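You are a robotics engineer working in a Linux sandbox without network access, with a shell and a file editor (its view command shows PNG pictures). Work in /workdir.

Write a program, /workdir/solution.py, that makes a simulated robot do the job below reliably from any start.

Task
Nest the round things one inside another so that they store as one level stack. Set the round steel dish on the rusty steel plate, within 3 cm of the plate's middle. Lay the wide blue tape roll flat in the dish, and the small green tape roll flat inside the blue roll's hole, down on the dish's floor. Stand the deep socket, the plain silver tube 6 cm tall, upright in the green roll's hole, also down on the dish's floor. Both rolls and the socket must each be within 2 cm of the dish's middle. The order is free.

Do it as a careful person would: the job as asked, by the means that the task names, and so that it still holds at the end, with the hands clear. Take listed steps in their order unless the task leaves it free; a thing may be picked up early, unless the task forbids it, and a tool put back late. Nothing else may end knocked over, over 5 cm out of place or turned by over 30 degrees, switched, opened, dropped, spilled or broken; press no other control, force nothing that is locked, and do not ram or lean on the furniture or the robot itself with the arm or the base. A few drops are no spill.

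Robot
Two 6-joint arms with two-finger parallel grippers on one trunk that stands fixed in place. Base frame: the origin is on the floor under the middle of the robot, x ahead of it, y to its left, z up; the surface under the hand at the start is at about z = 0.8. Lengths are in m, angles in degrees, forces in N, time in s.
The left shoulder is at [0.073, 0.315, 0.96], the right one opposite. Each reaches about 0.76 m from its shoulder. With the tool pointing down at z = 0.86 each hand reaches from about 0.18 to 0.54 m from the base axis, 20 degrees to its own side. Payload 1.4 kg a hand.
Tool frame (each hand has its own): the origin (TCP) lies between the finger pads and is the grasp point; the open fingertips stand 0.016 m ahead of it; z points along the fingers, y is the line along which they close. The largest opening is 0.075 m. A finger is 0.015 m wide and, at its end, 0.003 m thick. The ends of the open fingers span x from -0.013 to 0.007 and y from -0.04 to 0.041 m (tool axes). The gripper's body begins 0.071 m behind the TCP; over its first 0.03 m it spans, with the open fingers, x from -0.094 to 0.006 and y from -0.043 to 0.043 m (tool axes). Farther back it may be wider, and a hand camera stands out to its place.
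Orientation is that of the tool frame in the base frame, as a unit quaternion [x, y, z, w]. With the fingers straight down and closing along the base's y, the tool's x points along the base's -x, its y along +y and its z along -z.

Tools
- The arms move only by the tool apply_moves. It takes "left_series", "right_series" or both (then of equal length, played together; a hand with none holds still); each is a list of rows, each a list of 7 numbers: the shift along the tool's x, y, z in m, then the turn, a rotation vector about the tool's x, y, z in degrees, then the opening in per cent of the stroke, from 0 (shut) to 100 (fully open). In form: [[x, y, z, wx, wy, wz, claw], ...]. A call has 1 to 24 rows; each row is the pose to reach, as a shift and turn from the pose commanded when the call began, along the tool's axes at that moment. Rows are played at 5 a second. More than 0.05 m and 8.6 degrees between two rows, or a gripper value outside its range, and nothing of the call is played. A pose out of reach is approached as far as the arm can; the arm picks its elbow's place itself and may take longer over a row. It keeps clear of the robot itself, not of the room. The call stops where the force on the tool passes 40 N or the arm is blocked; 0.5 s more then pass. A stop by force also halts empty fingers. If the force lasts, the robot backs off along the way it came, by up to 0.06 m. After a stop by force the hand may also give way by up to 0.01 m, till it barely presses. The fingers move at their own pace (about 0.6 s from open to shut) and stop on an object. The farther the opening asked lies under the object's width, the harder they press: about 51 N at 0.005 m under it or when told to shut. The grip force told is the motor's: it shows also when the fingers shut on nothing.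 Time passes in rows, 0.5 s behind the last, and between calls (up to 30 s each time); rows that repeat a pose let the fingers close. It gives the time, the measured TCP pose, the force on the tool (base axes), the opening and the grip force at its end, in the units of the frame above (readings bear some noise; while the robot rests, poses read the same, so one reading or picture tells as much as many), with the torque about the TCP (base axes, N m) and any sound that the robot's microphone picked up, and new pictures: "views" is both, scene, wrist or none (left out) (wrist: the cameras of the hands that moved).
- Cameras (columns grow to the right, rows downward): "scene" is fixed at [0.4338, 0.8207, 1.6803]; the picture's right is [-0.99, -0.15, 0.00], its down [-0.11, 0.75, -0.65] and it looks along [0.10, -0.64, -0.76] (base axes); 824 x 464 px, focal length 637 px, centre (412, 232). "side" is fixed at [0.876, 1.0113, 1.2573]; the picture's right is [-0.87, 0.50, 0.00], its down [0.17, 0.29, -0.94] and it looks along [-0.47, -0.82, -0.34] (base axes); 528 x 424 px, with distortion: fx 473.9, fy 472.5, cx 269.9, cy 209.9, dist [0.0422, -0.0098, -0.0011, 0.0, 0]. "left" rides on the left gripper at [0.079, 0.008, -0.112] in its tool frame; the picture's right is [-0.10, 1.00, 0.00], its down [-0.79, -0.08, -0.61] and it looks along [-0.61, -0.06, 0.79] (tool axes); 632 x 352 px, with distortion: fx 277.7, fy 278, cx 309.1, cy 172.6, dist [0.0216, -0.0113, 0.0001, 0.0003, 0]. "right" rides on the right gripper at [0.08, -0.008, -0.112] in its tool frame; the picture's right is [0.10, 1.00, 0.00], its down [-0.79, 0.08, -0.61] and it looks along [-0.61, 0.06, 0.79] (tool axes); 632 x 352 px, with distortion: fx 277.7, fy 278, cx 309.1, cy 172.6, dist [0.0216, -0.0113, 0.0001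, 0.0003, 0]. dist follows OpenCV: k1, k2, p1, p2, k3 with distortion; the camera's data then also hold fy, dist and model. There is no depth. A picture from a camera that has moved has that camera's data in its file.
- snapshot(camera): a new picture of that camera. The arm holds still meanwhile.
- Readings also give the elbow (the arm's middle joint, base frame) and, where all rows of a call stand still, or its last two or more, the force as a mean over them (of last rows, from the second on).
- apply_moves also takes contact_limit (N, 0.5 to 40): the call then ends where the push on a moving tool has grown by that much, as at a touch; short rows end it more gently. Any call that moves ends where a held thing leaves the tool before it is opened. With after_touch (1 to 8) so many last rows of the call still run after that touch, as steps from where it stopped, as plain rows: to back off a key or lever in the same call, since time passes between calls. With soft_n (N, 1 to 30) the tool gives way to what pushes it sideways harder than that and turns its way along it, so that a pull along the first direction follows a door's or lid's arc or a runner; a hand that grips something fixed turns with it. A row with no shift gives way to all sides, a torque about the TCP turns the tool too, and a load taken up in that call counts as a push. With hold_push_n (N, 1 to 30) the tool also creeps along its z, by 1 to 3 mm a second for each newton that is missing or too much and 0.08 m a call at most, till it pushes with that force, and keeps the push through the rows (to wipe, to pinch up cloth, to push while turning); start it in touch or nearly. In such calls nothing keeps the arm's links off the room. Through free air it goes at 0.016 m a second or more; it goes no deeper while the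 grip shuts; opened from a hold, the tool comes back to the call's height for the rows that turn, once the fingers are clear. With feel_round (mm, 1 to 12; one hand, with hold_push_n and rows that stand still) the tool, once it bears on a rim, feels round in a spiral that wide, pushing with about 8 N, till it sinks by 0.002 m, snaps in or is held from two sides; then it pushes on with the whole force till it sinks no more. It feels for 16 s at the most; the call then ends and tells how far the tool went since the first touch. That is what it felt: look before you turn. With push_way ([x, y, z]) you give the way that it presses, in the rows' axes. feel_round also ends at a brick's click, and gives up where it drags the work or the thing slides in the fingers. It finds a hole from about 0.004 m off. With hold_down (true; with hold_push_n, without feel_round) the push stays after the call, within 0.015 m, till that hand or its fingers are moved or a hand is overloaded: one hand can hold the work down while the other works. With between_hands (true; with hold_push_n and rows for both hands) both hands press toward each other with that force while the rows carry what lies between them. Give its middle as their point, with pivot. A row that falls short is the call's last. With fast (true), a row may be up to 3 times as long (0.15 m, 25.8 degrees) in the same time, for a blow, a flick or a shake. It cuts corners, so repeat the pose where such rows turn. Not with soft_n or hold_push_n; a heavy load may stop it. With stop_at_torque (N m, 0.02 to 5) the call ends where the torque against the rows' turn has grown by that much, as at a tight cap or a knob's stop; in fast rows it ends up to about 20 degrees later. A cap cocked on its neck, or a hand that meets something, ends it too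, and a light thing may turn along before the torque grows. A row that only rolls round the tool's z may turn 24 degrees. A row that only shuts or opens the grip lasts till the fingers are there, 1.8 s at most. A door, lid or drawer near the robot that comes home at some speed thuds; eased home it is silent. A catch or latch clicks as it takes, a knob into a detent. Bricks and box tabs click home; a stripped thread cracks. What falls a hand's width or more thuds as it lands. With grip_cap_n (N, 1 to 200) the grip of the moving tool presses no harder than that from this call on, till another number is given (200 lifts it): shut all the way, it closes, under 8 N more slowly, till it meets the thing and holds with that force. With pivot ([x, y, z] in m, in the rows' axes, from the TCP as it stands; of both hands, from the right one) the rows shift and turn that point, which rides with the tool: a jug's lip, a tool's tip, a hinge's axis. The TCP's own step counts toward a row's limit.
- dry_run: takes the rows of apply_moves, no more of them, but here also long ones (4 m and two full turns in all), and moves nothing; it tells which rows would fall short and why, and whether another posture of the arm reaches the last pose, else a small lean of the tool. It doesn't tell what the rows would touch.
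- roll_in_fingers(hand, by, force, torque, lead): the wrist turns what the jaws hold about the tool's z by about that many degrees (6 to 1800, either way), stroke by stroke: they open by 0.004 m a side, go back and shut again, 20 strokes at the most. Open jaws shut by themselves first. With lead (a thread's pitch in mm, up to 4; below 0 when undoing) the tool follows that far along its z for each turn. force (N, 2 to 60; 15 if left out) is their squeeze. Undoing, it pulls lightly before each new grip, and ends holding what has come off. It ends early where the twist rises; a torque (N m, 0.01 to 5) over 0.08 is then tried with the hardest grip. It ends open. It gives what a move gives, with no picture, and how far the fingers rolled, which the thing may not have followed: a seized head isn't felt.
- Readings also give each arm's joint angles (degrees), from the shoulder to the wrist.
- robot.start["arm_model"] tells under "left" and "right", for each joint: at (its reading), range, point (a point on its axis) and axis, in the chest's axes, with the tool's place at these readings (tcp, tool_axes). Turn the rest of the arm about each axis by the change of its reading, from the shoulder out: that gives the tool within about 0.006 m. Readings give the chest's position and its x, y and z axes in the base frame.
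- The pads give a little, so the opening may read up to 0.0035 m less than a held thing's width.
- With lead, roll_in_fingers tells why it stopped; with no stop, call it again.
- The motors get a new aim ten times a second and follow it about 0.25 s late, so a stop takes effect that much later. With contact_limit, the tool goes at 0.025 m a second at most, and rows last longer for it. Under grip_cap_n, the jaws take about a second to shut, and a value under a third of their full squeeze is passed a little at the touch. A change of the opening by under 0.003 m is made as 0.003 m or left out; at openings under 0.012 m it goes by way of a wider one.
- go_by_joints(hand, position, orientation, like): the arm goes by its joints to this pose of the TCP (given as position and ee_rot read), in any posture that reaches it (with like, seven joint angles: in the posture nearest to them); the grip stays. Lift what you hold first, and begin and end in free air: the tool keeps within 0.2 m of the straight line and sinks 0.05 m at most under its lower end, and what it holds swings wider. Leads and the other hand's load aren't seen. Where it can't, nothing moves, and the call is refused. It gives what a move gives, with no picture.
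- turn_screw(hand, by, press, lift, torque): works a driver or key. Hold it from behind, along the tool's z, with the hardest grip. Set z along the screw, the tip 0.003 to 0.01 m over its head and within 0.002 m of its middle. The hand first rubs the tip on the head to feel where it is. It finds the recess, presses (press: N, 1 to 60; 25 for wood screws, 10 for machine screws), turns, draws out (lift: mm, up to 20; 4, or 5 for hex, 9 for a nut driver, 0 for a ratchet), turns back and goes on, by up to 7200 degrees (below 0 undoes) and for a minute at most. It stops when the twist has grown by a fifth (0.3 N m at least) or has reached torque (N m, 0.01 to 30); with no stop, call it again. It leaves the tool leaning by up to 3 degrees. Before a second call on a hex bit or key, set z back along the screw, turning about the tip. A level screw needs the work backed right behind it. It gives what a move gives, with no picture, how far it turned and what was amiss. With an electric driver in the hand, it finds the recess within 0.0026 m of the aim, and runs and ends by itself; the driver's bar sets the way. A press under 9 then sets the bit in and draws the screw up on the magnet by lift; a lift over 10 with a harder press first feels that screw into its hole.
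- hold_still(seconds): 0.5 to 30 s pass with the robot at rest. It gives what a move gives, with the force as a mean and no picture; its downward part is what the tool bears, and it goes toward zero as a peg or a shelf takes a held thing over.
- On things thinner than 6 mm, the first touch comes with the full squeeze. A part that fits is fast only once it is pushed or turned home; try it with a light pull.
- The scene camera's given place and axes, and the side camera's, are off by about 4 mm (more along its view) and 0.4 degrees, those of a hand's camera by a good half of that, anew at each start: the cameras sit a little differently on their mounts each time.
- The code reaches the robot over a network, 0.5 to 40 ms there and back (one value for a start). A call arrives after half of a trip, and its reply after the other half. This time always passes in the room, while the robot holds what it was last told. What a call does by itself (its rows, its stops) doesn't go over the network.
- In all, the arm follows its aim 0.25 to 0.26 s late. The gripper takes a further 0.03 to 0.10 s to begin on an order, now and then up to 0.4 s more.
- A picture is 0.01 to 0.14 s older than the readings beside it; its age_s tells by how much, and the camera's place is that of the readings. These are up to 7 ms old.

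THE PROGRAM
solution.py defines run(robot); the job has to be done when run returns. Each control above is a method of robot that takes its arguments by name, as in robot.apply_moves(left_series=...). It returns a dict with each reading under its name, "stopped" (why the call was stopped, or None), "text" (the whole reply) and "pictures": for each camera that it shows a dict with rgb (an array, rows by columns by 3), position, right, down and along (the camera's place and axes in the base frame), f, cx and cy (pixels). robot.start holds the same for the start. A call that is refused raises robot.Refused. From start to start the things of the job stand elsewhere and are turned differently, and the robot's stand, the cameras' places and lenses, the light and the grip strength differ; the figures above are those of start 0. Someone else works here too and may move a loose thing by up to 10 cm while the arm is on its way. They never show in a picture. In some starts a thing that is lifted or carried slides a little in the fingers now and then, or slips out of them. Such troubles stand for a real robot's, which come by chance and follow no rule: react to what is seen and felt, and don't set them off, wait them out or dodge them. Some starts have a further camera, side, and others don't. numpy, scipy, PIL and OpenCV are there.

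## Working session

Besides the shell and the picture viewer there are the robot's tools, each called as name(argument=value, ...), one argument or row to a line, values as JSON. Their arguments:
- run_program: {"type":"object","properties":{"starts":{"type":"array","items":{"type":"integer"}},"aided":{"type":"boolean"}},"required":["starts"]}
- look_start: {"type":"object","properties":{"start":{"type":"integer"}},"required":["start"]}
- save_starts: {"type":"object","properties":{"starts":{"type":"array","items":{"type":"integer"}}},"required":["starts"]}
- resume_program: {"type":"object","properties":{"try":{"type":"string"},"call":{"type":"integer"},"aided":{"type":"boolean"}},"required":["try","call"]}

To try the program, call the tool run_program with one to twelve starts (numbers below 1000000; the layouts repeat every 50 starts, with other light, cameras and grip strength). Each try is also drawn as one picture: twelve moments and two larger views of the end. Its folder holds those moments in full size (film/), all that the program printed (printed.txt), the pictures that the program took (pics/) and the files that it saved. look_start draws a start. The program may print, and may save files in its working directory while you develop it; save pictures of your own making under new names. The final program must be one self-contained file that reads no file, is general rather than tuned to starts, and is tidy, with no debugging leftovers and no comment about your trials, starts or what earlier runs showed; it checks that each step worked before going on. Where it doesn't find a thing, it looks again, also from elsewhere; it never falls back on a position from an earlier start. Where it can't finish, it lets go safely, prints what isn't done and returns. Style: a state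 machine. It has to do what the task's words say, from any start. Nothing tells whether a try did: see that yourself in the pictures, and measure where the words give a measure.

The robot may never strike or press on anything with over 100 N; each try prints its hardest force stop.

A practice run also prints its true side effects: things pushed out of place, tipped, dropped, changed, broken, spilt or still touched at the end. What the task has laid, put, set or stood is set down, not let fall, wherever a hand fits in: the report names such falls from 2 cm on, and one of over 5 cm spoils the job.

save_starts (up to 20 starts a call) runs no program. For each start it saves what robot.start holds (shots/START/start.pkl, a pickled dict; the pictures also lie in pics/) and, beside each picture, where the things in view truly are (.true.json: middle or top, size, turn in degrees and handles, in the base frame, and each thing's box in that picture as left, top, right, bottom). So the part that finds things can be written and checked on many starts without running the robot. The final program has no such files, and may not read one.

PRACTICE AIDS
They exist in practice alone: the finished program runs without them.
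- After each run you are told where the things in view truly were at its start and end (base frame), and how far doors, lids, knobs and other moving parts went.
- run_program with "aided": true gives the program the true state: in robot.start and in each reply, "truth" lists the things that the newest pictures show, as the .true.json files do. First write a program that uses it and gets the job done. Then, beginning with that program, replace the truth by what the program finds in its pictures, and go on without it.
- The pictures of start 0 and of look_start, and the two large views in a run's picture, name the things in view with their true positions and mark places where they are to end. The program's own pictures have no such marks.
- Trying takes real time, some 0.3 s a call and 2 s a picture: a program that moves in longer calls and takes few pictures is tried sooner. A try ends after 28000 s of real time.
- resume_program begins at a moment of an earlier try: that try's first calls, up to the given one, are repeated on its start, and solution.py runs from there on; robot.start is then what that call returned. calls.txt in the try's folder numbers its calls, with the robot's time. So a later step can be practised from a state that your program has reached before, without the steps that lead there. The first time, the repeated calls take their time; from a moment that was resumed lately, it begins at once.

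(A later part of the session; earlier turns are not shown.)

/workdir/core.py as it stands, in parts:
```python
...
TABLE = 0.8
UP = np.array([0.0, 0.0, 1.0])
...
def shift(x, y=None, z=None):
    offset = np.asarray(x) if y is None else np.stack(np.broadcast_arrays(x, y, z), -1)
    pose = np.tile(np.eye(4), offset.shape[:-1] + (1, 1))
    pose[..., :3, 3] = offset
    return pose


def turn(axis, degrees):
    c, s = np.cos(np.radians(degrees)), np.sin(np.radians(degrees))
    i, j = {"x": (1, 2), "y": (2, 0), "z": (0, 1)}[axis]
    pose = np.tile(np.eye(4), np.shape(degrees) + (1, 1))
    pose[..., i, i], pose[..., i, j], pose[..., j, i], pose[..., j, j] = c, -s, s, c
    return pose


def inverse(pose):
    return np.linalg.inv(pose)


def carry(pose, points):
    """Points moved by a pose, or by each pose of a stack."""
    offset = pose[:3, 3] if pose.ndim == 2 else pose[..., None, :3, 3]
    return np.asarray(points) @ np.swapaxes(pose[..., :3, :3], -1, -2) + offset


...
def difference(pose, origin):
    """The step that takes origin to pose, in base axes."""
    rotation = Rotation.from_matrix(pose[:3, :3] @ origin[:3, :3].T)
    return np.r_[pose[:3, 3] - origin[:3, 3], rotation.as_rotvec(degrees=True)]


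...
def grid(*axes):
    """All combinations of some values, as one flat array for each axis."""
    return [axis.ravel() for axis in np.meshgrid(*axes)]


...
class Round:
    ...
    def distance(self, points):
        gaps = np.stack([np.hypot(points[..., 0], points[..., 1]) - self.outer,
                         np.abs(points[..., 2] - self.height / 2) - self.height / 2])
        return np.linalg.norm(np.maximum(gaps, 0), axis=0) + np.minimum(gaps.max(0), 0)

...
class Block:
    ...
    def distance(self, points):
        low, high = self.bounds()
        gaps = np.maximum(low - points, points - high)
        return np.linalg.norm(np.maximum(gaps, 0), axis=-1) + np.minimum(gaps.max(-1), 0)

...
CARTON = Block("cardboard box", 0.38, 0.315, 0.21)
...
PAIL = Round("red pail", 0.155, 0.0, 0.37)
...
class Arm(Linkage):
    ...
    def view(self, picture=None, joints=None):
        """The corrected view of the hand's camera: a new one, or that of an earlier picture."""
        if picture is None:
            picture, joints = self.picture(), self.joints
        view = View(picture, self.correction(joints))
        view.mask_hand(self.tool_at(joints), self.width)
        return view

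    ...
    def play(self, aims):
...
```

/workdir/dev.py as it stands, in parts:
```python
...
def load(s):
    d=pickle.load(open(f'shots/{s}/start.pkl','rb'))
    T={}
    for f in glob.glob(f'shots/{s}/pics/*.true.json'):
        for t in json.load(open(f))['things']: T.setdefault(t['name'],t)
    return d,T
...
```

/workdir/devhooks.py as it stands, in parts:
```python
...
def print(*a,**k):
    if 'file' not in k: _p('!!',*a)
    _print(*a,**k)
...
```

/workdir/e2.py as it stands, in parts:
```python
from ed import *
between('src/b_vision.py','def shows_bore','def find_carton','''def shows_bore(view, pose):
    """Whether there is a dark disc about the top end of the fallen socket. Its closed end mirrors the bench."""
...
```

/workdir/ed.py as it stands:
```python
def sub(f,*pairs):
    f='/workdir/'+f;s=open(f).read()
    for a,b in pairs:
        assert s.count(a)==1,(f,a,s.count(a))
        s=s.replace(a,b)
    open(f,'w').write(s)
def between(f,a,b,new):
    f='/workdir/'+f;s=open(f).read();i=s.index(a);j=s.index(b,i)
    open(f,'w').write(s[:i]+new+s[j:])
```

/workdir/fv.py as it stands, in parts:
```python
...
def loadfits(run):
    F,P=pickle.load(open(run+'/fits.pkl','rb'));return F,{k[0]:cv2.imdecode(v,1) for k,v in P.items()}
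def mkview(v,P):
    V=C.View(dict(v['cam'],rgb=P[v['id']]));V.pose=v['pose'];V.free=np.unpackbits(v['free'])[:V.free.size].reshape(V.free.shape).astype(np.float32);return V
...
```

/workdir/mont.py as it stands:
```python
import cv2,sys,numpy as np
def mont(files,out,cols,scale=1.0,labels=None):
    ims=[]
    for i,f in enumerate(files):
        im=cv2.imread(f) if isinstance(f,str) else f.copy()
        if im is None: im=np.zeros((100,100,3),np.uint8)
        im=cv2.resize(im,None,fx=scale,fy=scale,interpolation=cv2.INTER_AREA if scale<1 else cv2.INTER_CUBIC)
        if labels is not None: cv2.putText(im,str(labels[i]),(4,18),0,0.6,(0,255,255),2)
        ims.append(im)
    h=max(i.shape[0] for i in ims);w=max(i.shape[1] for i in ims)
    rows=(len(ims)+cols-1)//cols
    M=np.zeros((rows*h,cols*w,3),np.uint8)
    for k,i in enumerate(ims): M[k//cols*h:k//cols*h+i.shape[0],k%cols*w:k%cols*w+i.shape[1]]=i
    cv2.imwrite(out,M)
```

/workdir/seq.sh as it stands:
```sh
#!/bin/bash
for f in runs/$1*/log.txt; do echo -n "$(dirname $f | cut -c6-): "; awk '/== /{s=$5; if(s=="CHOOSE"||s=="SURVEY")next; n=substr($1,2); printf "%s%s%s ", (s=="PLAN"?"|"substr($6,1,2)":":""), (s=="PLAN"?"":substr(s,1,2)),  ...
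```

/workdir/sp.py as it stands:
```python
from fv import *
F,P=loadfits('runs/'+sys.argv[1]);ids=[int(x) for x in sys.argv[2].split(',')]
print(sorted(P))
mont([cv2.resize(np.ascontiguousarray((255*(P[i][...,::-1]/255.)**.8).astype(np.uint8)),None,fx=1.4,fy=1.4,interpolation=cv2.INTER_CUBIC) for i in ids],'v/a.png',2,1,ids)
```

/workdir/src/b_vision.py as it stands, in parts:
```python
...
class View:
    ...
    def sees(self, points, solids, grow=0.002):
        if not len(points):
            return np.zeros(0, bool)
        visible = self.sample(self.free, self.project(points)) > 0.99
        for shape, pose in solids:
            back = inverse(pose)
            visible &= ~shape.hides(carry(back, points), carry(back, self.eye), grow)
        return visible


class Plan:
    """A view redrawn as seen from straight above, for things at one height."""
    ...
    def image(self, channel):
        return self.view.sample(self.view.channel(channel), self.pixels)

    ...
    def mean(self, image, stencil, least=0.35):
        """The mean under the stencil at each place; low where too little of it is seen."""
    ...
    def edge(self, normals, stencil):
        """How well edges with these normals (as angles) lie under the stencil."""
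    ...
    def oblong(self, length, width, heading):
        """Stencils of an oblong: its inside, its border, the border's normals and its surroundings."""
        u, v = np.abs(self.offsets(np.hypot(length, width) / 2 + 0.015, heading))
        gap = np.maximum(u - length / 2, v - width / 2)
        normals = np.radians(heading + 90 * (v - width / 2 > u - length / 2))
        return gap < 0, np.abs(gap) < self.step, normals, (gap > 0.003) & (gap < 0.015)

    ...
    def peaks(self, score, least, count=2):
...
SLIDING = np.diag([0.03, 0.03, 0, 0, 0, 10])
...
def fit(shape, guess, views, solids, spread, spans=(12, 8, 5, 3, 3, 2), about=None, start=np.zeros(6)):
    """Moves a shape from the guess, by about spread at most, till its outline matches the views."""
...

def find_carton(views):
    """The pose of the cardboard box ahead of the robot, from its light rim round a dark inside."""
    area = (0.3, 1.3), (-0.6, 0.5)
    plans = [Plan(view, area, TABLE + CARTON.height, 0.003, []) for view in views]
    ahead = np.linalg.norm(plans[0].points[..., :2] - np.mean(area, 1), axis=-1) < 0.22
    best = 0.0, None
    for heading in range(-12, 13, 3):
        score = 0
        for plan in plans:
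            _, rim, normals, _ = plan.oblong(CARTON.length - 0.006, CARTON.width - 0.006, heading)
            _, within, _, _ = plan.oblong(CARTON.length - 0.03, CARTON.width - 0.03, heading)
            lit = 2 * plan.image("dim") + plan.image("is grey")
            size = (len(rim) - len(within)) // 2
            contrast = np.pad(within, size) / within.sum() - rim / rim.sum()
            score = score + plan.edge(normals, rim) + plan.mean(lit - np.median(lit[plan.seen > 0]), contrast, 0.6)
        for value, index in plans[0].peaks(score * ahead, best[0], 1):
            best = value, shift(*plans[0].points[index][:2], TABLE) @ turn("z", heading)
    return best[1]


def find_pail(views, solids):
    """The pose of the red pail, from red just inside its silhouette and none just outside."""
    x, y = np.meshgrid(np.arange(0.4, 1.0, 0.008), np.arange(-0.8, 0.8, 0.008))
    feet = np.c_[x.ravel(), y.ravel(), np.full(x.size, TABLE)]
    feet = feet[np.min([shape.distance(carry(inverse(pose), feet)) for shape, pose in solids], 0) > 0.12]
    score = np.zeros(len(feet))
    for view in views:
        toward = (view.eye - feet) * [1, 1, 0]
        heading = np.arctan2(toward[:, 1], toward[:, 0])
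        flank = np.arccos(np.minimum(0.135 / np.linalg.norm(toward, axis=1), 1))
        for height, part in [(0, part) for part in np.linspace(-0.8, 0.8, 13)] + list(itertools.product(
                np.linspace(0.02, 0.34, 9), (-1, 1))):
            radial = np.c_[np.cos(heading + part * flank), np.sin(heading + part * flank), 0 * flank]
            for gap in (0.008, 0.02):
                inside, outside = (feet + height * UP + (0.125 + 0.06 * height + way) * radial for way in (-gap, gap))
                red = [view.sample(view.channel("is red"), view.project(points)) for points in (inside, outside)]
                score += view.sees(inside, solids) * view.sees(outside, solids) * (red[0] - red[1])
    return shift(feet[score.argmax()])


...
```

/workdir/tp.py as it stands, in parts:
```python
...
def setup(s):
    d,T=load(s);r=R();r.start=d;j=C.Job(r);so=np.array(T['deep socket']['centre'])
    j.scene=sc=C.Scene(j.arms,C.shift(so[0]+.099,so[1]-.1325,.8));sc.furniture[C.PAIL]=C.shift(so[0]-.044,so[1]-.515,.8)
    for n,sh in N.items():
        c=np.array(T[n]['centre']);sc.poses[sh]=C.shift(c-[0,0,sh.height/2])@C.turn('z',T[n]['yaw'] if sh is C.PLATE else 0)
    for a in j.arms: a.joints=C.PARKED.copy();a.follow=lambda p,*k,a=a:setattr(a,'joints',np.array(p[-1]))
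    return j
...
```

run_program(
  starts=[308,312,314,330,336,325,301,311,328,333],
  aided=true,
)

```text
start 308: the program ran to its end; ended at 777 s after 305 calls; force stops 1, the hardest at 40 N; side effects: none; picture: runs/029_start308/film.png
truly, at the start (base frame, m): steel parts dish middle [0.434, 0.258, 0.821], turned 40.0 degrees; steel plate middle [0.458, -0.041, 0.806], turned -126.0 degrees; masking tape middle [0.407, -0.27, 0.812], turned 163.0 degrees; insulating tape middle [0.629, 0.273, 0.809], turned -34.0 degrees; deep socket middle [0.718, 0.115, 0.994], turned -90.0 degrees; red pail middle [0.674, -0.4, 0.98], turned -90.0 degrees; bit brace middle [0.708, -0.365, 0.963], turned 32.0 degrees; drift punch middle [0.675, -0.128, 0.976], turned -70.0 degrees; pail handle middle [0.628, -0.531, 1.023], turned to -0.0 degrees (shut 0.0, open 237.0); ball bearing race middle [0.66, -0.068, 0.97], turned -90.0 degrees; rusty 11 mm combination wrench middle [0.718, -0.145, 0.968], turned -2.0 degrees; rusty 11 mm combination wrench middle [0.653, 0.052, 0.968], turned -88.0 degrees; 9 mm combination wrench middle [0.713, -0.115, 0.968], turned -10.0 degrees; 3/8 in combination wrench middle [0.67, 0.051, 0.975], turned -76.0 degrees; 10 mm combination wrench middle [0.685, 0.061, 0.968], turned -94.0 degrees; perforated steel strip middle [0.752, -0.441, 1.027], turned -92.0 degrees
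truly, at the end (base frame, m): steel parts dish middle [0.459, -0.042, 0.833], turned 18.0 degrees; steel plate middle [0.458, -0.041, 0.806], turned -126.0 degrees; masking tape middle [0.459, -0.039, 0.838], turned -163.0 degrees; insulating tape middle [0.462, -0.04, 0.835], turned -69.0 degrees; deep socket middle [0.716, 0.109, 0.994], turned -89.0 degrees; pail handle middle [0.628, -0.531, 1.023], turned to -0.0 degrees (shut 0.0, open 237.0); red pail middle [0.674, -0.4, 0.98], turned -90.0 degrees; bit brace middle [0.708, -0.365, 0.963], turned 32.0 degrees
truly, parts that move: pail handle turns from 0 (shut) to 237 (open) degrees: -0 at the start, -0 to -0 on the way, -0 at the end; steel case lid turns from 0 (shut) to 100 (open) degrees: -0 at the start, -0 to -0 on the way, -0 at the end
plan: the left arm stopped: stopped in row 15 (left hand): the arm was blocked (hand on something outside); the commanded pose is now the measured one
check: the left arm stopped: stopped in row 23 (left hand): the arm was blocked (hand on something outside); the commanded pose is now the measured one
plan: the left arm stopped: stopped in row 15 (left hand): the arm was blocked (hand on something outside); the commanded pose is now the measured one
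check: the left arm is held back
plan: the left arm stopped: stopped in row 21 (left hand): the arm was blocked (hand on something outside); the commanded pose is now the measured one
check: the left arm stopped: stopped in row 18 (left hand): the arm was blocked (hand on something outside); the commanded pose is now the measured one
plan: the left arm is held back
check: the left arm stopped: stopped in row 18 (left hand): the arm was blocked (hand on something outside); the commanded pose is now the measured one
plan: the left arm is held back
check: the left arm stopped: stopped in row 9 (left hand): the force on the tool passed its limit at 40 N (the readings are from after the stop); the commanded pose is now the measured one
plan: the left arm is held back
plan: the left arm is held back
Not in place: socket

start 312: the program ran to its end; ended at 375 s after 198 calls; force stops 0; side effects: none; picture: runs/029_start312/film.png
truly, at the start (base frame, m): steel parts dish middle [0.432, 0.33, 0.821], turned 153.0 degrees; steel plate middle [0.342, 0.087, 0.806], turned 160.0 degrees; masking tape middle [0.323, -0.137, 0.812], turned -108.0 degrees; insulating tape middle [0.699, 0.201, 0.809], turned 170.0 degrees; deep socket middle [0.618, 0.115, 0.994], turned -90.0 degrees; rusty 11 mm combination wrench middle [0.618, -0.145, 0.968], turned -2.0 degrees; red pail middle [0.574, -0.4, 0.98], turned -90.0 degrees; 9 mm combination wrench middle [0.613, -0.115, 0.968], turned -10.0 degrees; spark plug box middle [0.657, -0.129, 0.986], turned -60.0 degrees; steel case lid middle [0.617, -0.018, 0.961], turned to -0.0 degrees (shut 0.0, open 100.0); rivet tin middle [0.62, 0.05, 0.982], turned -82.0 degrees; orange lot tag middle [0.663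, -0.021, 1.015], its own corners [[0.672, 0.017, 1.067], [0.625, -0.039, 0.966], [0.654, -0.06, 0.964], [0.703, -0.001, 1.063]], 72% lying open; nail box middle [0.738, -0.112, 0.889], turned -90.0 degrees; brass valve middle [0.738, -0.125, 0.994], turned -70.0 degrees; low cardboard box middle [0.725, -0.018, 0.904], turned -90.0 degrees; hose fitting middle [0.8, -0.152, 0.986], turned -90.0 degrees
truly, at the end (base frame, m): steel parts dish middle [0.346, 0.082, 0.833], turned 105.0 degrees; steel plate middle [0.342, 0.087, 0.806], turned 160.0 degrees; masking tape middle [0.345, 0.083, 0.838], turned -74.0 degrees; insulating tape middle [0.349, 0.079, 0.835], turned 134.0 degrees; deep socket middle [0.349, 0.079, 0.856], turned -101.0 degrees; red pail middle [0.574, -0.4, 0.98], turned -90.0 degrees; drift punch middle [0.575, -0.128, 0.976], turned -70.0 degrees
truly, parts that move: steel case lid turns from 0 (shut) to 100 (open) degrees: -0 at the start, -0 to -0 on the way, -0 at the end; pail handle turns from 0 (shut) to 237 (open) degrees: -0 at the start, -0 to -0 on the way, -0 at the end
All four things are nested on the plate.

start 314: the program ran to its end; ended at 430 s after 225 calls; force stops 0; side effects: none; picture: runs/029_start314/film.png
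truly, at the start (base frame, m): steel parts dish middle [0.459, 0.335, 0.821], turned -155.0 degrees; steel plate middle [0.408, 0.001, 0.806], turned -130.0 degrees; masking tape middle [0.403, -0.255, 0.812], turned 64.0 degrees; insulating tape middle [0.732, 0.264, 0.809], turned 124.0 degrees; deep socket middle [0.718, 0.065, 0.994], turned -90.0 degrees; drift punch middle [0.675, -0.178, 0.976], turned -70.0 degrees; red pail middle [0.674, -0.45, 0.98], turned -90.0 degrees; ball bearing race middle [0.66, -0.118, 0.97], turned -90.0 degrees; rusty 11 mm combination wrench middle [0.718, -0.195, 0.968], turned -2.0 degrees; 9 mm combination wrench middle [0.713, -0.165, 0.968], turned -10.0 degrees; pail handle middle [0.628, -0.581, 1.023], turned to -0.0 degrees (shut 0.0, open 237.0); spark plug box middle [0.757, -0.179, 0.986], turned -60.0 degrees; steel case lid middle [0.717, -0.068, 0.961], turned to -0.0 degrees (shut 0.0, open 100.0); rusty 11 mm combination wrench middle [0.653, 0.002, 0.968], turned -88.0 degrees; 3/8 in combination wrench middle [0.67, 0.001, 0.975], turned -76.0 degrees; perforated steel strip middle [0.752, -0.491, 1.027], turned -92.0 degrees
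truly, at the end (base frame, m): steel parts dish middle [0.408, 0.001, 0.833], turned 167.0 degrees; steel plate middle [0.408, 0.001, 0.806], turned -130.0 degrees; masking tape middle [0.409, -0.001, 0.838], turned 90.0 degrees; insulating tape middle [0.408, 0.001, 0.835], turned 88.0 degrees; deep socket middle [0.406, 0.001, 0.856], turned -106.0 degrees; pail handle middle [0.628, -0.581, 1.023], turned to -0.0 degrees (shut 0.0, open 237.0); red pail middle [0.674, -0.45, 0.98], turned -90.0 degrees
truly, parts that move: pail handle turns from 0 (shut) to 237 (open) degrees: -0 at the start, -0 to -0 on the way, -0 at the end; steel case lid turns from 0 (shut) to 100 (open) degrees: -0 at the start, -0 to -0 on the way, -0 at the end
grasp: the left arm stopped: stopped in row 8 (left hand): the held thing left the tool; the commanded pose is now the measured one
All four things are nested on the plate.

start 330: the program ran to its end; ended at 364 s after 193 calls; force stops 0; side effects: none; picture: runs/029_start330/film.png
truly, at the start (base frame, m): steel parts dish middle [0.406, 0.355, 0.821], turned 118.0 degrees; steel plate middle [0.434, -0.048, 0.806], turned -61.0 degrees; masking tape middle [0.379, -0.241, 0.812], turned 63.0 degrees; insulating tape middle [0.591, 0.138, 0.809], turned 96.0 degrees; deep socket middle [0.668, 0.065, 0.994], turned -90.0 degrees; red pail middle [0.624, -0.45, 0.98], turned -90.0 degrees; drift punch middle [0.625, -0.178, 0.976], turned -70.0 degrees; ball bearing race middle [0.61, -0.118, 0.97], turned -90.0 degrees; rusty 11 mm combination wrench middle [0.603, 0.002, 0.968], turned -88.0 degrees; 3/8 in combination wrench middle [0.62, 0.001, 0.975], turned -76.0 degrees; 10 mm combination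 wrench middle [0.635, 0.011, 0.968], turned -94.0 degrees; rusty 11 mm combination wrench middle [0.668, -0.195, 0.968], turned -2.0 degrees; 9 mm combination wrench middle [0.663, -0.165, 0.968], turned -10.0 degrees; rivet tin middle [0.67, 0.0, 0.982], turned -82.0 degrees; spark plug box middle [0.707, -0.179, 0.986], turned -60.0 degrees; steel case lid middle [0.667, -0.068, 0.961], turned to -0.0 degrees (shut 0.0, open 100.0)
truly, at the end (base frame, m): steel parts dish middle [0.436, -0.05, 0.833], turned 80.0 degrees; steel plate middle [0.434, -0.048, 0.806], turned -61.0 degrees; masking tape middle [0.436, -0.047, 0.838], turned 98.0 degrees; insulating tape middle [0.439, -0.051, 0.835], turned 78.0 degrees; deep socket middle [0.443, -0.054, 0.856], turned -109.0 degrees; red pail middle [0.624, -0.45, 0.98], turned -90.0 degrees; drift punch middle [0.625, -0.178, 0.976], turned -70.0 degrees
truly, parts that move: steel case lid turns from 0 (shut) to 100 (open) degrees: -0 at the start, -0 to -0 on the way, -0 at the end; pail handle turns from 0 (shut) to 237 (open) degrees: -0 at the start, -0 to -0 on the way, -0 at the end
All four things are nested on the plate.

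start 336: the program ran to its end; ended at 355 s after 187 calls; force stops 0; side effects: none; picture: runs/029_start336/film.png
truly, at the start (base frame, m): steel parts dish middle [0.484, 0.236, 0.821], turned -163.0 degrees; steel plate middle [0.447, -0.028, 0.806], turned 24.0 degrees; masking tape middle [0.451, -0.226, 0.812], turned -10.0 degrees; insulating tape middle [0.667, 0.191, 0.809], turned -177.0 degrees; deep socket middle [0.718, 0.015, 0.994], turned -90.0 degrees; drift punch middle [0.675, -0.228, 0.976], turned -70.0 degrees; ball bearing race middle [0.66, -0.168, 0.97], turned -90.0 degrees; rusty 11 mm combination wrench middle [0.718, -0.245, 0.968], turned -2.0 degrees; 9 mm combination wrench middle [0.713, -0.215, 0.968], turned -10.0 degrees; red pail middle [0.674, -0.5, 0.98], turned -90.0 degrees; rusty 11 mm combination wrench middle [0.653, -0.048, 0.968], turned -88.0 degrees; steel case lid middle [0.717, -0.118, 0.961], turned to -0.0 degrees (shut 0.0, open 100.0); spark plug box middle [0.757, -0.229, 0.986], turned -60.0 degrees; 3/8 in combination wrench middle [0.67, -0.049, 0.975], turned -76.0 degrees; 10 mm combination wrench middle [0.685, -0.039, 0.968], turned -94.0 degrees; rivet tin middle [0.72, -0.05, 0.982], turned -82.0 degrees
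truly, at the end (base frame, m): steel parts dish middle [0.447, -0.03, 0.833], turned 173.0 degrees; steel plate middle [0.447, -0.028, 0.806], turned 24.0 degrees; masking tape middle [0.449, -0.032, 0.838], turned 18.0 degrees; insulating tape middle [0.448, -0.028, 0.835], turned 153.0 degrees; deep socket middle [0.448, -0.027, 0.856], turned -93.0 degrees; red pail middle [0.674, -0.5, 0.98], turned -90.0 degrees; pail handle middle [0.628, -0.631, 1.023], turned to -0.0 degrees (shut 0.0, open 237.0)
truly, parts that move: steel case lid turns from 0 (shut) to 100 (open) degrees: -0 at the start, -0 to -0 on the way, -0 at the end; pail handle turns from 0 (shut) to 237 (open) degrees: -0 at the start, -0 to -0 on the way, -0 at the end
All four things are nested on the plate.

start 325: the program ran to its end; ended at 406 s after 217 calls; force stops 0; side effects: none; picture: runs/029_start325/film.png
truly, at the start (base frame, m): steel parts dish middle [0.386, 0.338, 0.821], turned 10.0 degrees; steel plate middle [0.445, 0.031, 0.806], turned 100.0 degrees; masking tape middle [0.292, -0.106, 0.812], turned 163.0 degrees; insulating tape middle [0.545, 0.375, 0.809], turned -99.0 degrees; deep socket middle [0.618, 0.115, 0.994], turned -90.0 degrees; drift punch middle [0.575, -0.128, 0.976], turned -70.0 degrees; ball bearing race middle [0.56, -0.068, 0.97], turned -90.0 degrees; bit brace middle [0.608, -0.365, 0.963], turned 32.0 degrees; rusty 11 mm combination wrench middle [0.618, -0.145, 0.968], turned -2.0 degrees; 9 mm combination wrench middle [0.613, -0.115, 0.968], turned -10.0 degrees; red pail middle [0.574, -0.4, 0.98], turned -90.0 degrees; spark plug box middle [0.657, -0.129, 0.986], turned -60.0 degrees; rusty 11 mm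 combination wrench middle [0.553, 0.052, 0.968], turned -88.0 degrees; 10 mm combination wrench middle [0.585, 0.061, 0.968], turned -94.0 degrees; 3/8 in combination wrench middle [0.57, 0.051, 0.975], turned -76.0 degrees; steel case lid middle [0.617, -0.018, 0.961], turned to -0.0 degrees (shut 0.0, open 100.0)
truly, at the end (base frame, m): steel parts dish middle [0.445, 0.033, 0.833], turned -53.0 degrees; steel plate middle [0.445, 0.031, 0.806], turned 100.0 degrees; masking tape middle [0.445, 0.032, 0.838], turned -177.0 degrees; insulating tape middle [0.447, 0.035, 0.835], turned -106.0 degrees; deep socket middle [0.448, 0.036, 0.856], turned -67.0 degrees; pail handle middle [0.528, -0.531, 1.023], turned to -0.0 degrees (shut 0.0, open 237.0); red pail middle [0.574, -0.4, 0.98], turned -90.0 degrees; bit brace middle [0.608, -0.365, 0.963], turned 32.0 degrees; screw jack middle [0.615, -0.478, 0.921], turned -90.0 degrees; perforated steel strip middle [0.652, -0.441, 1.027], turned -92.0 degrees; drift punch middle [0.575, -0.128, 0.976], turned -70.0 degrees
truly, parts that move: steel case lid turns from 0 (shut) to 100 (open) degrees: -0 at the start, -0 to -0 on the way, -0 at the end; pail handle turns from 0 (shut) to 237 (open) degrees: -0 at the start, -0 to -0 on the way, -0 at the end
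place: the left arm stopped: stopped in row 13 (left hand): the held thing left the tool; the commanded pose is now the measured one
All four things are nested on the plate.

start 301: the program ran to its end; ended at 343 s after 182 calls; force stops 0; side effects: none; picture: runs/029_start301/film.png
truly, at the start (base frame, m): steel parts dish middle [0.423, 0.243, 0.821], turned -42.0 degrees; steel plate middle [0.439, -0.015, 0.806], turned -94.0 degrees; masking tape middle [0.469, -0.205, 0.812], turned -26.0 degrees; insulating tape middle [0.621, 0.205, 0.809], turned -112.0 degrees; deep socket middle [0.718, 0.065, 0.994], turned -90.0 degrees; drift punch middle [0.675, -0.178, 0.976], turned -70.0 degrees; red pail middle [0.674, -0.45, 0.98], turned -90.0 degrees; ball bearing race middle [0.66, -0.118, 0.97], turned -90.0 degrees; rusty 11 mm combination wrench middle [0.718, -0.195, 0.968], turned -2.0 degrees; 9 mm combination wrench middle [0.713, -0.165, 0.968], turned -10.0 degrees; screw jack middle [0.715, -0.528, 0.921], turned -90.0 degrees; spark plug box middle [0.757, -0.179, 0.986], turned -60.0 degrees; steel tool case middle [0.717, -0.068, 0.881], turned -90.0 degrees; rusty 11 mm combination wrench middle [0.653, 0.002, 0.968], turned -88.0 degrees; steel case lid middle [0.717, -0.068, 0.961], turned to -0.0 degrees (shut 0.0, open 100.0); 3/8 in combination wrench middle [0.67, 0.001, 0.975], turned -76.0 degrees
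truly, at the end (base frame, m): steel parts dish middle [0.44, -0.018, 0.833], turned -68.0 degrees; steel plate middle [0.439, -0.015, 0.806], turned -94.0 degrees; masking tape middle [0.44, -0.019, 0.838], turned -7.0 degrees; insulating tape middle [0.441, -0.016, 0.835], turned -144.0 degrees; deep socket middle [0.44, -0.015, 0.856], turned -108.0 degrees; red pail middle [0.674, -0.45, 0.98], turned -90.0 degrees
truly, parts that move: steel case lid turns from 0 (shut) to 100 (open) degrees: -0 at the start, -0 to -0 on the way, -0 at the end; pail handle turns from 0 (shut) to 237 (open) degrees: -0 at the start, -0 to -0 on the way, -0 at the end
All four things are nested on the plate.

start 311: the program ran to its end; ended at 389 s after 205 calls; force stops 0; side effects: none; picture: runs/029_start311/film.png
truly, at the start (base frame, m): steel parts dish middle [0.394, 0.192, 0.821], turned -127.0 degrees; steel plate middle [0.343, -0.011, 0.806], turned -88.0 degrees; masking tape middle [0.448, -0.184, 0.812], turned -4.0 degrees; insulating tape middle [0.688, 0.182, 0.809], turned 0.0 degrees; deep socket middle [0.668, 0.065, 0.994], turned -90.0 degrees; drift punch middle [0.625, -0.178, 0.976], turned -70.0 degrees; bit brace middle [0.658, -0.415, 0.963], turned 32.0 degrees; red pail middle [0.624, -0.45, 0.98], turned -90.0 degrees; ball bearing race middle [0.61, -0.118, 0.97], turned -90.0 degrees; rusty 11 mm combination wrench middle [0.603, 0.002, 0.968], turned -88.0 degrees; 3/8 in combination wrench middle [0.62, 0.001, 0.975], turned -76.0 degrees; 10 mm combination wrench middle [0.635, 0.011, 0.968], turned -94.0 degrees; rusty 11 mm combination wrench middle [0.668, -0.195, 0.968], turned -2.0 degrees; 9 mm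 combination wrench middle [0.663, -0.165, 0.968], turned -10.0 degrees; hand auger middle [0.625, -0.467, 0.825], turned -89.0 degrees; pail handle middle [0.578, -0.581, 1.023], turned to -0.0 degrees (shut 0.0, open 237.0)
truly, at the end (base frame, m): steel parts dish middle [0.343, -0.011, 0.833], turned -162.0 degrees; steel plate middle [0.343, -0.011, 0.806], turned -88.0 degrees; masking tape middle [0.342, -0.009, 0.838], turned 18.0 degrees; insulating tape middle [0.344, -0.012, 0.835], turned -34.0 degrees; deep socket middle [0.345, -0.013, 0.856], turned -114.0 degrees; pail handle middle [0.578, -0.581, 1.023], turned to -0.0 degrees (shut 0.0, open 237.0); red pail middle [0.624, -0.45, 0.98], turned -90.0 degrees; bit brace middle [0.658, -0.415, 0.963], turned 32.0 degrees; screw jack middle [0.665, -0.528, 0.921], turned -90.0 degrees; drift punch middle [0.625, -0.178, 0.976], turned -70.0 degrees; hand auger middle [0.625, -0.467, 0.825], turned -89.0 degrees
truly, parts that move: pail handle turns from 0 (shut) to 237 (open) degrees: -0 at the start, -0 to -0 on the way, -0 at the end; steel case lid turns from 0 (shut) to 100 (open) degrees: -0 at the start, -0 to -0 on the way, -0 at the end
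grasp: the left arm stopped: stopped in row 5 (left hand): the held thing left the tool; the commanded pose is now the measured one
All four things are nested on the plate.

start 328: the program ran to its end; ended at 431 s after 232 calls; force stops 0; side effects: none; picture: runs/029_start328/film.png
truly, at the start (base frame, m): steel parts dish middle [0.411, 0.288, 0.821], turned 88.0 degrees; steel plate middle [0.397, 0.064, 0.806], turned -68.0 degrees; masking tape middle [0.489, -0.204, 0.812], turned -180.0 degrees; insulating tape middle [0.582, 0.143, 0.809], turned -90.0 degrees; deep socket middle [0.668, 0.065, 0.994], turned -90.0 degrees; drift punch middle [0.625, -0.178, 0.976], turned -70.0 degrees; red pail middle [0.624, -0.45, 0.98], turned -90.0 degrees; ball bearing race middle [0.61, -0.118, 0.97], turned -90.0 degrees; rusty 11 mm combination wrench middle [0.603, 0.002, 0.968], turned -88.0 degrees; 3/8 in combination wrench middle [0.62, 0.001, 0.975], turned -76.0 degrees; 10 mm combination wrench middle [0.635, 0.011, 0.968], turned -94.0 degrees; rusty 11 mm combination wrench middle [0.668, -0.195, 0.968], turned -2.0 degrees; 9 mm combination wrench middle [0.663, -0.165, 0.968], turned -10.0 degrees; rivet tin middle [0.67, 0.0, 0.982], turned -82.0 degrees; screw jack middle [0.665, -0.528, 0.921], turned -90.0 degrees; spark plug box middle [0.707, -0.179, 0.986], turned -60.0 degrees
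truly, at the end (base frame, m): steel parts dish middle [0.399, 0.064, 0.833], turned 57.0 degrees; steel plate middle [0.397, 0.064, 0.806], turned -68.0 degrees; masking tape middle [0.397, 0.066, 0.838], turned 174.0 degrees; insulating tape middle [0.4, 0.063, 0.835], turned -84.0 degrees; deep socket middle [0.402, 0.06, 0.856], turned -98.0 degrees; red pail middle [0.624, -0.45, 0.98], turned -90.0 degrees; screw jack middle [0.665, -0.528, 0.921], turned -90.0 degrees; drift punch middle [0.625, -0.178, 0.976], turned -70.0 degrees
truly, parts that move: steel case lid turns from 0 (shut) to 100 (open) degrees: -0 at the start, -0 to -0 on the way, -0 at the end; pail handle turns from 0 (shut) to 237 (open) degrees: -0 at the start, -0 to -0 on the way, -0 at the end
place: the right arm stopped: stopped in row 13 (right hand): the held thing left the tool; the commanded pose is now the measured one
All four things are nested on the plate.

start 333: the program ran to its end; ended at 518 s after 282 calls; force stops 0; side effects: none; picture: runs/029_start333/film.png
truly, at the start (base frame, m): steel parts dish middle [0.522, 0.361, 0.821], turned 137.0 degrees; steel plate middle [0.413, 0.019, 0.806], turned -175.0 degrees; masking tape middle [0.525, -0.202, 0.812], turned 101.0 degrees; insulating tape middle [0.743, 0.252, 0.809], turned -12.0 degrees; deep socket middle [0.718, 0.065, 0.994], turned -90.0 degrees; drift punch middle [0.675, -0.178, 0.976], turned -70.0 degrees; red pail middle [0.674, -0.45, 0.98], turned -90.0 degrees; ball bearing race middle [0.66, -0.118, 0.97], turned -90.0 degrees; rusty 11 mm combination wrench middle [0.718, -0.195, 0.968], turned -2.0 degrees; 9 mm combination wrench middle [0.713, -0.165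, 0.968], turned -10.0 degrees; pail handle middle [0.628, -0.581, 1.023], turned to -0.0 degrees (shut 0.0, open 237.0); spark plug box middle [0.757, -0.179, 0.986], turned -60.0 degrees; steel case lid middle [0.717, -0.068, 0.961], turned to -0.0 degrees (shut 0.0, open 100.0); rusty 11 mm combination wrench middle [0.653, 0.002, 0.968], turned -88.0 degrees; 3/8 in combination wrench middle [0.67, 0.001, 0.975], turned -76.0 degrees; perforated steel strip middle [0.752, -0.491, 1.027], turned -92.0 degrees
truly, at the end (base frame, m): steel parts dish middle [0.413, 0.014, 0.833], turned 101.0 degrees; steel plate middle [0.413, 0.019, 0.806], turned -175.0 degrees; masking tape middle [0.413, 0.019, 0.838], turned 127.0 degrees; insulating tape middle [0.411, 0.014, 0.835], turned -50.0 degrees; deep socket middle [0.412, 0.016, 0.856], turned -62.0 degrees; pail handle middle [0.628, -0.581, 1.023], turned to -0.0 degrees (shut 0.0, open 237.0); red pail middle [0.674, -0.45, 0.98], turned -90.0 degrees
truly, parts that move: pail handle turns from 0 (shut) to 237 (open) degrees: -0 at the start, -0 to -0 on the way, -0 at the end; steel case lid turns from 0 (shut) to 100 (open) degrees: -0 at the start, -0 to -0 on the way, -0 at the end
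place: the right arm stopped: stopped in row 7 (right hand): the held thing left the tool; the commanded pose is now the measured one
grasp: the right arm stopped: stopped in row 7 (right hand): the held thing left the tool; the commanded pose is now the measured one
grasp: the left arm stopped: stopped in row 8 (left hand): the held thing left the tool; the commanded pose is now the measured one
All four things are nested on the plate.
```

```bash
cd /workdir && ./seq.sh 029 | sed 's/<M roll> //g' | cut -c1-230; python3 - <<'EOF'
import glob,re,numpy as np
from dev import load
for r in sorted(glob.glob('runs/029_*')):
    s=int(r.split('start')[1]);so=np.array(load(s%50)[1]['deep socket']['centre'])*1000;o=[]
    for l in open(r+'/log.txt'):
        n=[float(x) for x in re.findall(r'-?\d+\.\d*',l.split(']',1)[1])]
        if '] carton' in l: o.append(('box',np.round(np.array(n)-[so[0]+99,so[1]-132.5,0]).astype(int).tolist()))
        if '] pail' in l: o.append(('pail',np.round(np.array(n)-[so[0]-44,so[1]-515]).astype(int).tolist()))
        if 'furniture' in l: o.append(('refit',np.round(np.array(n[:2])-[so[0]+99,so[1]-132.5]).astype(int).tolist()))
    print(s,*o)
EOF
python3 sp.py 029_start308 5,6 >/dev/null
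```

```text
029_start301: ns |st: GR PL CH |gr: GR PL CH |bl: GR PL CH |so: GR PL CH |so: GR PL CH FI 
029_start308: ns <M dish> |st: GR PL CH |gr: GR PL CH |bl: GR PL CH |so: RE163 CH RE166 CH |so: RE199 CH RE203 CH |so: RE226 CH RE229 CH |so: RE253 CH RE256 CH |so: RE276 CH RE279 CH |so: RE288 CH |so: RE298 CH FI 
029_start311: ns |st: GR PL SE60 PL CH |gr: GR PL CH |bl: GR PL CH |so: GR RE144 CH |so: GR PL CH |so: GR PL CH FI 
029_start312: ns |st: GR PL SE59 PL CH |gr: DR |gr: GR PL CH |bl: GR PL CH |so: GR PL CH |so: GR PL CH FI 
029_start314: ns |st: GR PL CH |gr: DR |gr: GR PL CH |bl: GR PL CH |so: GR RE162 CH |so: GR PL CH |so: GR PL CH FI 
029_start325: ns |st: GR PL SE60 PL CH |gr: GR |gr: GR PL RE96 CH |gr: GR PL CH |bl: GR PL CH |so: GR PL CH |so: GR PL CH FI 
029_start328: ns |st: GR PL SE61 PL CH |gr: DR |gr: GR PL CH |bl: GR PL RE124 CH |bl: GR PL CH |so: GR PL CH |so: GR PL CH FI 
029_start330: ns |st: GR PL CH |gr: DR |gr: GR PL CH |bl: GR PL CH |so: GR PL CH |so: GR PL CH FI 
029_start333: ns |st: GR PL SE63 PL CH |gr: DR |gr: GR PL CH |bl: GR PL RE132 CH |bl: GR RE145 CH |bl: GR PL CH |so: GR PL CH |so: GR RE216 CH |so: GR |so: GR PL CH |so: GR PL CH FI 
029_start336: ns |st: GR PL CH |gr: GR PL CH |bl: GR PL CH |so: GR PL CH |so: GR PL CH FI 
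301 ('box', [5, 2, 0]) ('pail', [-2, 2]) ('pail', [-2, 2]) ('refit', [4, -3])
308 ('box', [38, -232, 9]) ('pail', [-90, -88]) ('pail', [-90, -88]) ('refit', [38, -232])
311 ('box', [7, -4, 0]) ('pail', [-24, 2]) ('pail', [-8, 2]) ('refit', [2, 2])
312 ('box', [6, -6, 0]) ('pail', [-6, -8]) ('pail', [-6, 0]) ('refit', [5, 1])
314 ('box', [14, 4, 0]) ('pail', [-2, -6]) ('pail', [-10, 2]) ('refit', [4, -1])
325 ('box', [9, 2, 0]) ('pail', [2, 0]) ('pail', [-6, 0]) ('refit', [6, -1])
328 ('box', [13, 2, 0]) ('pail', [0, -6]) ('pail', [0, 2]) ('refit', [5, 2])
330 ('box', [-2, -2, 0]) ('pail', [0, 2]) ('pail', [-8, 2]) ('refit', [5, -3])
333 ('box', [8, -8, 0]) ('pail', [6, -6]) ('pail', [-2, -6]) ('refit', [4, 0])
336 ('box', [8, -8, 0]) ('pail', [14, -4]) ('pail', [-2, 4]) ('refit', [4, 0])
```

View /workdir/v/a.png

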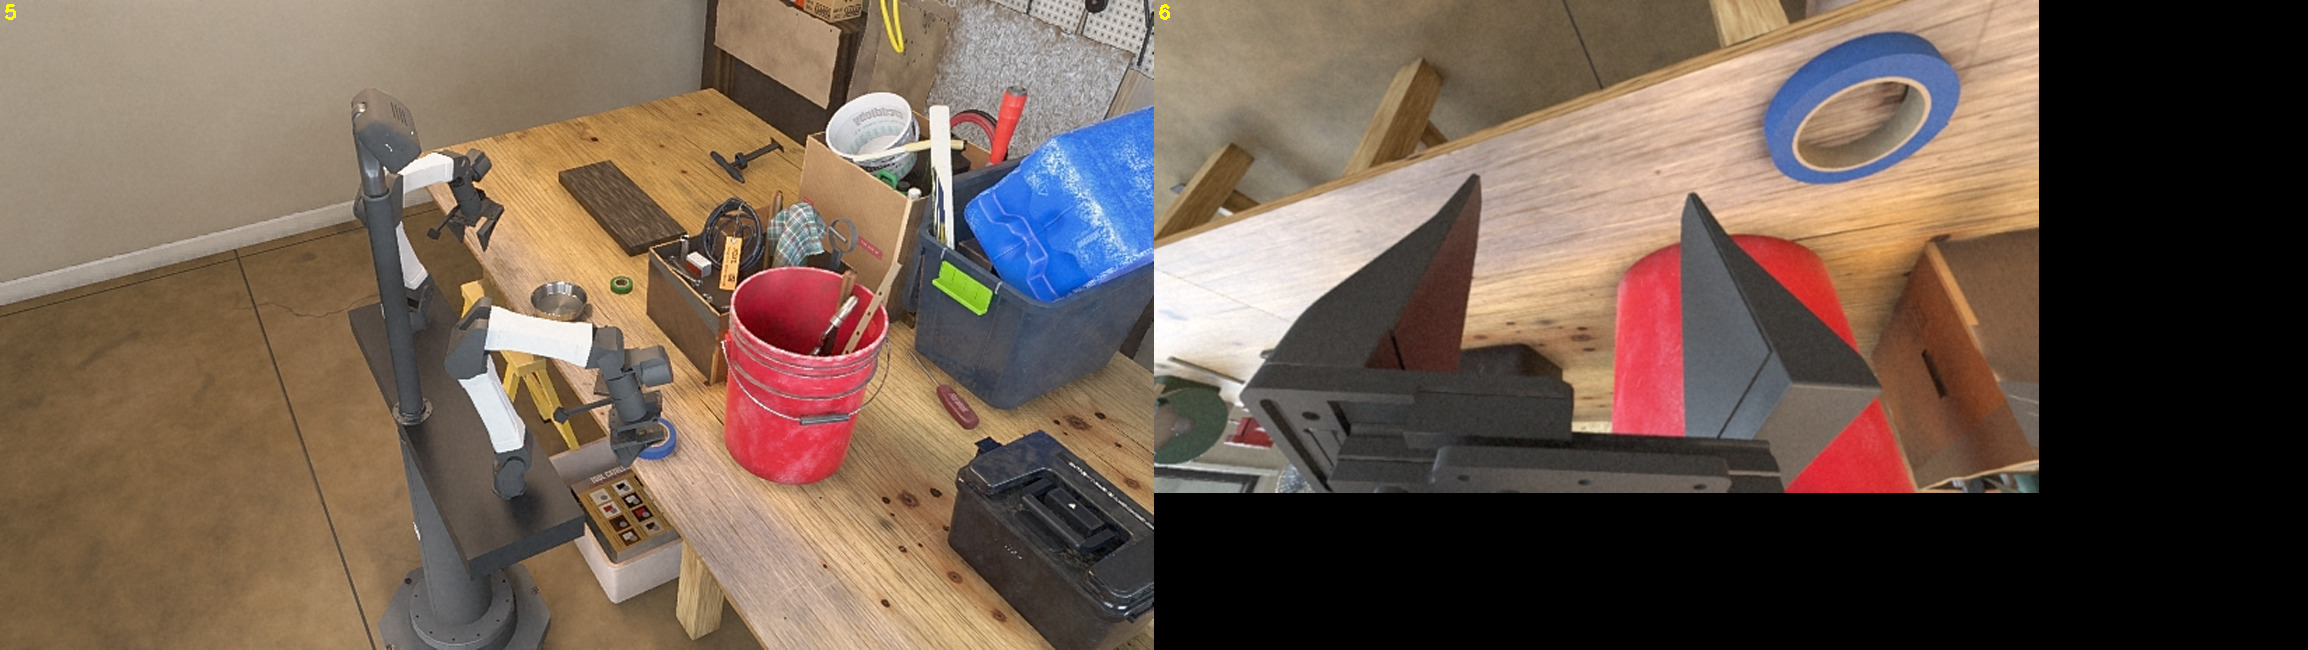

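```bash
cd /workdir && cat > /tmp/e.py <<'EOF'
from ed import *
between('src/b_vision.py','def find_carton(','def find_pail(','''def find_carton(views, pail):
    """The rough pose of the cardboard box, ahead of the robot and clear of the pail: a light rim round a dark inside."""
    area = (0.3, 1.3), (-0.6, 0.5)
    plans = [Plan(view, area, TABLE + CARTON.height, 0.003, [(PAIL, pail)]) for view in views]
    places = plans[0].points
    possible = (np.linalg.norm(places[..., :2] - np.mean(area, 1), axis=-1) < 0.22) \\
        & (CARTON.distance(pail[:3, 3] - places * [1, 1, 0] - TABLE * UP) > 0.12)
    best = 0.0, None
    for heading in range(-12, 13, 3):
        score = 0
        for plan in plans:
            _, rim, normals, _ = plan.oblong(CARTON.length - 0.006, CARTON.width - 0.006, heading)
            _, within, _, _ = plan.oblong(CARTON.length - 0.03, CARTON.width - 0.03, heading)
            lit = 2 * plan.image("dim") + plan.image("is grey")
            size = (len(rim) - len(within)) // 2
            contrast = np.pad(within, size) / within.sum() - rim / rim.sum()
            score = score + plan.edge(normals, rim) + plan.mean(lit - np.median(lit[plan.seen > 0]), contrast, 0.6)
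        for value, index in plans[0].peaks(score * possible, best[0], 1):
            best = value, shift(*places[index][:2], TABLE) @ turn("z", heading)
    return best[1]


def measure_carton(guess, views, solids):
    """The pose of the box that close views bear out: near the guess, or else anywhere along the bench."""
    for x, y in (grid(0, (0, -0.02, 0.02)), grid((0, -0.06), np.linspace(-0.24, 0.24, 13))):
        found = max((fit(CARTON, start, views, solids, SLIDING, (20, 16, 12, 8, 5, 3))
                     for start in shift(x, y, 0) @ guess), key=lambda entry: entry.share)
        if found.share > 0.64:
            return found.pose
    return None


''')
sub('src/b_vision.py',('''    feet = feet[np.min([shape.distance(carry(inverse(pose), feet)) for shape, pose in solids], 0) > 0.12]
''','''    for shape, pose in solids:
        feet = feet[shape.distance(carry(inverse(pose), feet)) > 0.12]
'''))
EOF
PYTHONPATH=. python3 /tmp/e.py; ./build.sh devhooks.py; cat > fp.py <<'EOF'
"""first estimates of pail and box on logged surveys"""
import sys
from tp import *
from fv import loadfits,mkview
from core import *
np.set_printoptions(precision=0)
for run in sorted(r for g in sys.argv[1].split(',') for r in glob.glob('runs/'+g+'*')):
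    s=int(run.split('start')[1]);_,CAL=pickle.load(open(run+'/play.pkl','rb'));F,P=loadfits(run);j=setup(s%50);true=j.scene.furniture
    v=[v for f in F for v in f['views'] if v['id']==5]
    if not v: print(run,'no view');continue
    V=mkview(v[0],P);c=[c for c in CAL if c[0]=='right'][0];r=j.arms[1];r.width=c[3];G=r.view(dict(c[4],rgb=P[c[1]]),c[2])
    pail=find_pail([V,G],[]);box=find_carton([V],pail)
    print(run[5:],'pail',(pail-true[PAIL])[:2,3]*1000,'box',difference(box,true[CARTON])[[0,1,5]]*[1e3,1e3,1],flush=True)
EOF
(timeout 560 python3 fp.py 029,026,021 > /tmp/a.txt 2>&1 &  timeout 560 python3 fp.py 025,023 > /tmp/b.txt 2>&1; wait); cat /tmp/a.txt /tmp/b.txt | sed 's/  */ /g;s/\. / /g;s/\.\]/]/g;s/\[ /[/g;s/_start/:/' | paste - - -
```

```text
runs/021:118 no view	runs/021:121 no view	021:79 pail [-40 18] box [1 11 0]
021:82 pail [16 10] box [-8 2 0]	runs/021:83 no view	021:84 pail [-40 10] box [13 8 0]
runs/021:85 no view	021:86 pail [6 4] box [5 1 0]	021:87 pail [-24 -6] box [4 -1 0]
runs/021:89 no view	026:181 pail [-18 8] box [-1 -3 0]	runs/026:183 no view
runs/026:185 no view	026:187 pail [-24 2] box [-2 8 0]	runs/026:189 no view
026:200 pail [-60 -118] box [12 -4 0]	026:202 pail [-8 -22] box [1 5 0]	026:206 pail [0 -10] box [10 7 0]
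026:213 pail [-16 2] box [1 -1 0]	026:216 pail [4 2] box [3 2 0]	026:217 pail [-28 -6] box [-3 5 0]
026:224 pail [-4 10] box [0 -10 0]	029:301 pail [-2 2] box [5 2 0]	029:308 pail [6 -16] box [11 -9 0]
029:311 pail [-24 2] box [7 -4 0]	029:312 pail [-6 -8] box [6 -6 0]	runs/029:314 no view
029:325 pail [-6 8] box [9 3 0]	029:328 pail [0 -6] box [13 2 0]	029:330 pail [-8 -6] box [-2 -1 0]
runs/029:333 no view	029:336 pail [14 -4] box [8 -8 0]	023:0 pail [-4 2] box [0 -4 0]
runs/023:107 no view	023:130 pail [0 2] box [19 5 0]	023:131 pail [-10 24] box [8 3 0]
023:152 pail [8 2] box [7 -1 0]	023:153 pail [-2 -8] box [-1 3 0]	023:166 pail [-28 -150] box [15 -7 0]
023:174 pail [4 -38] box [6 -16 0]	023:25 pail [-6 8] box [-3 6 0]	023:5 pail [-10 -20] box [2 7 0]
runs/023:72 no view	023:9 pail [-24 -10] box [7 7 0]	025:151 pail [-50 -62] box [5 -4 0]
025:155 pail [-10 -20] box [-1 4 0]	025:156 pail [0 22] box [1 22 0]	025:162 pail [-6 -8] box [6 -0 0]
runs/025:164 no view	025:165 pail [8 2] box [16 2 0]	025:167 pail [-12 -30] box [6 -4 0]
025:169 pail [-30 16] box [15 -0 0]	runs/025:170 no view	025:175 pail [-6 8] box [3 3 0]
025:178 pail [0 18] box [4 26 0]	025:180 pail [-16 10] box [-5 5 0]	
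```

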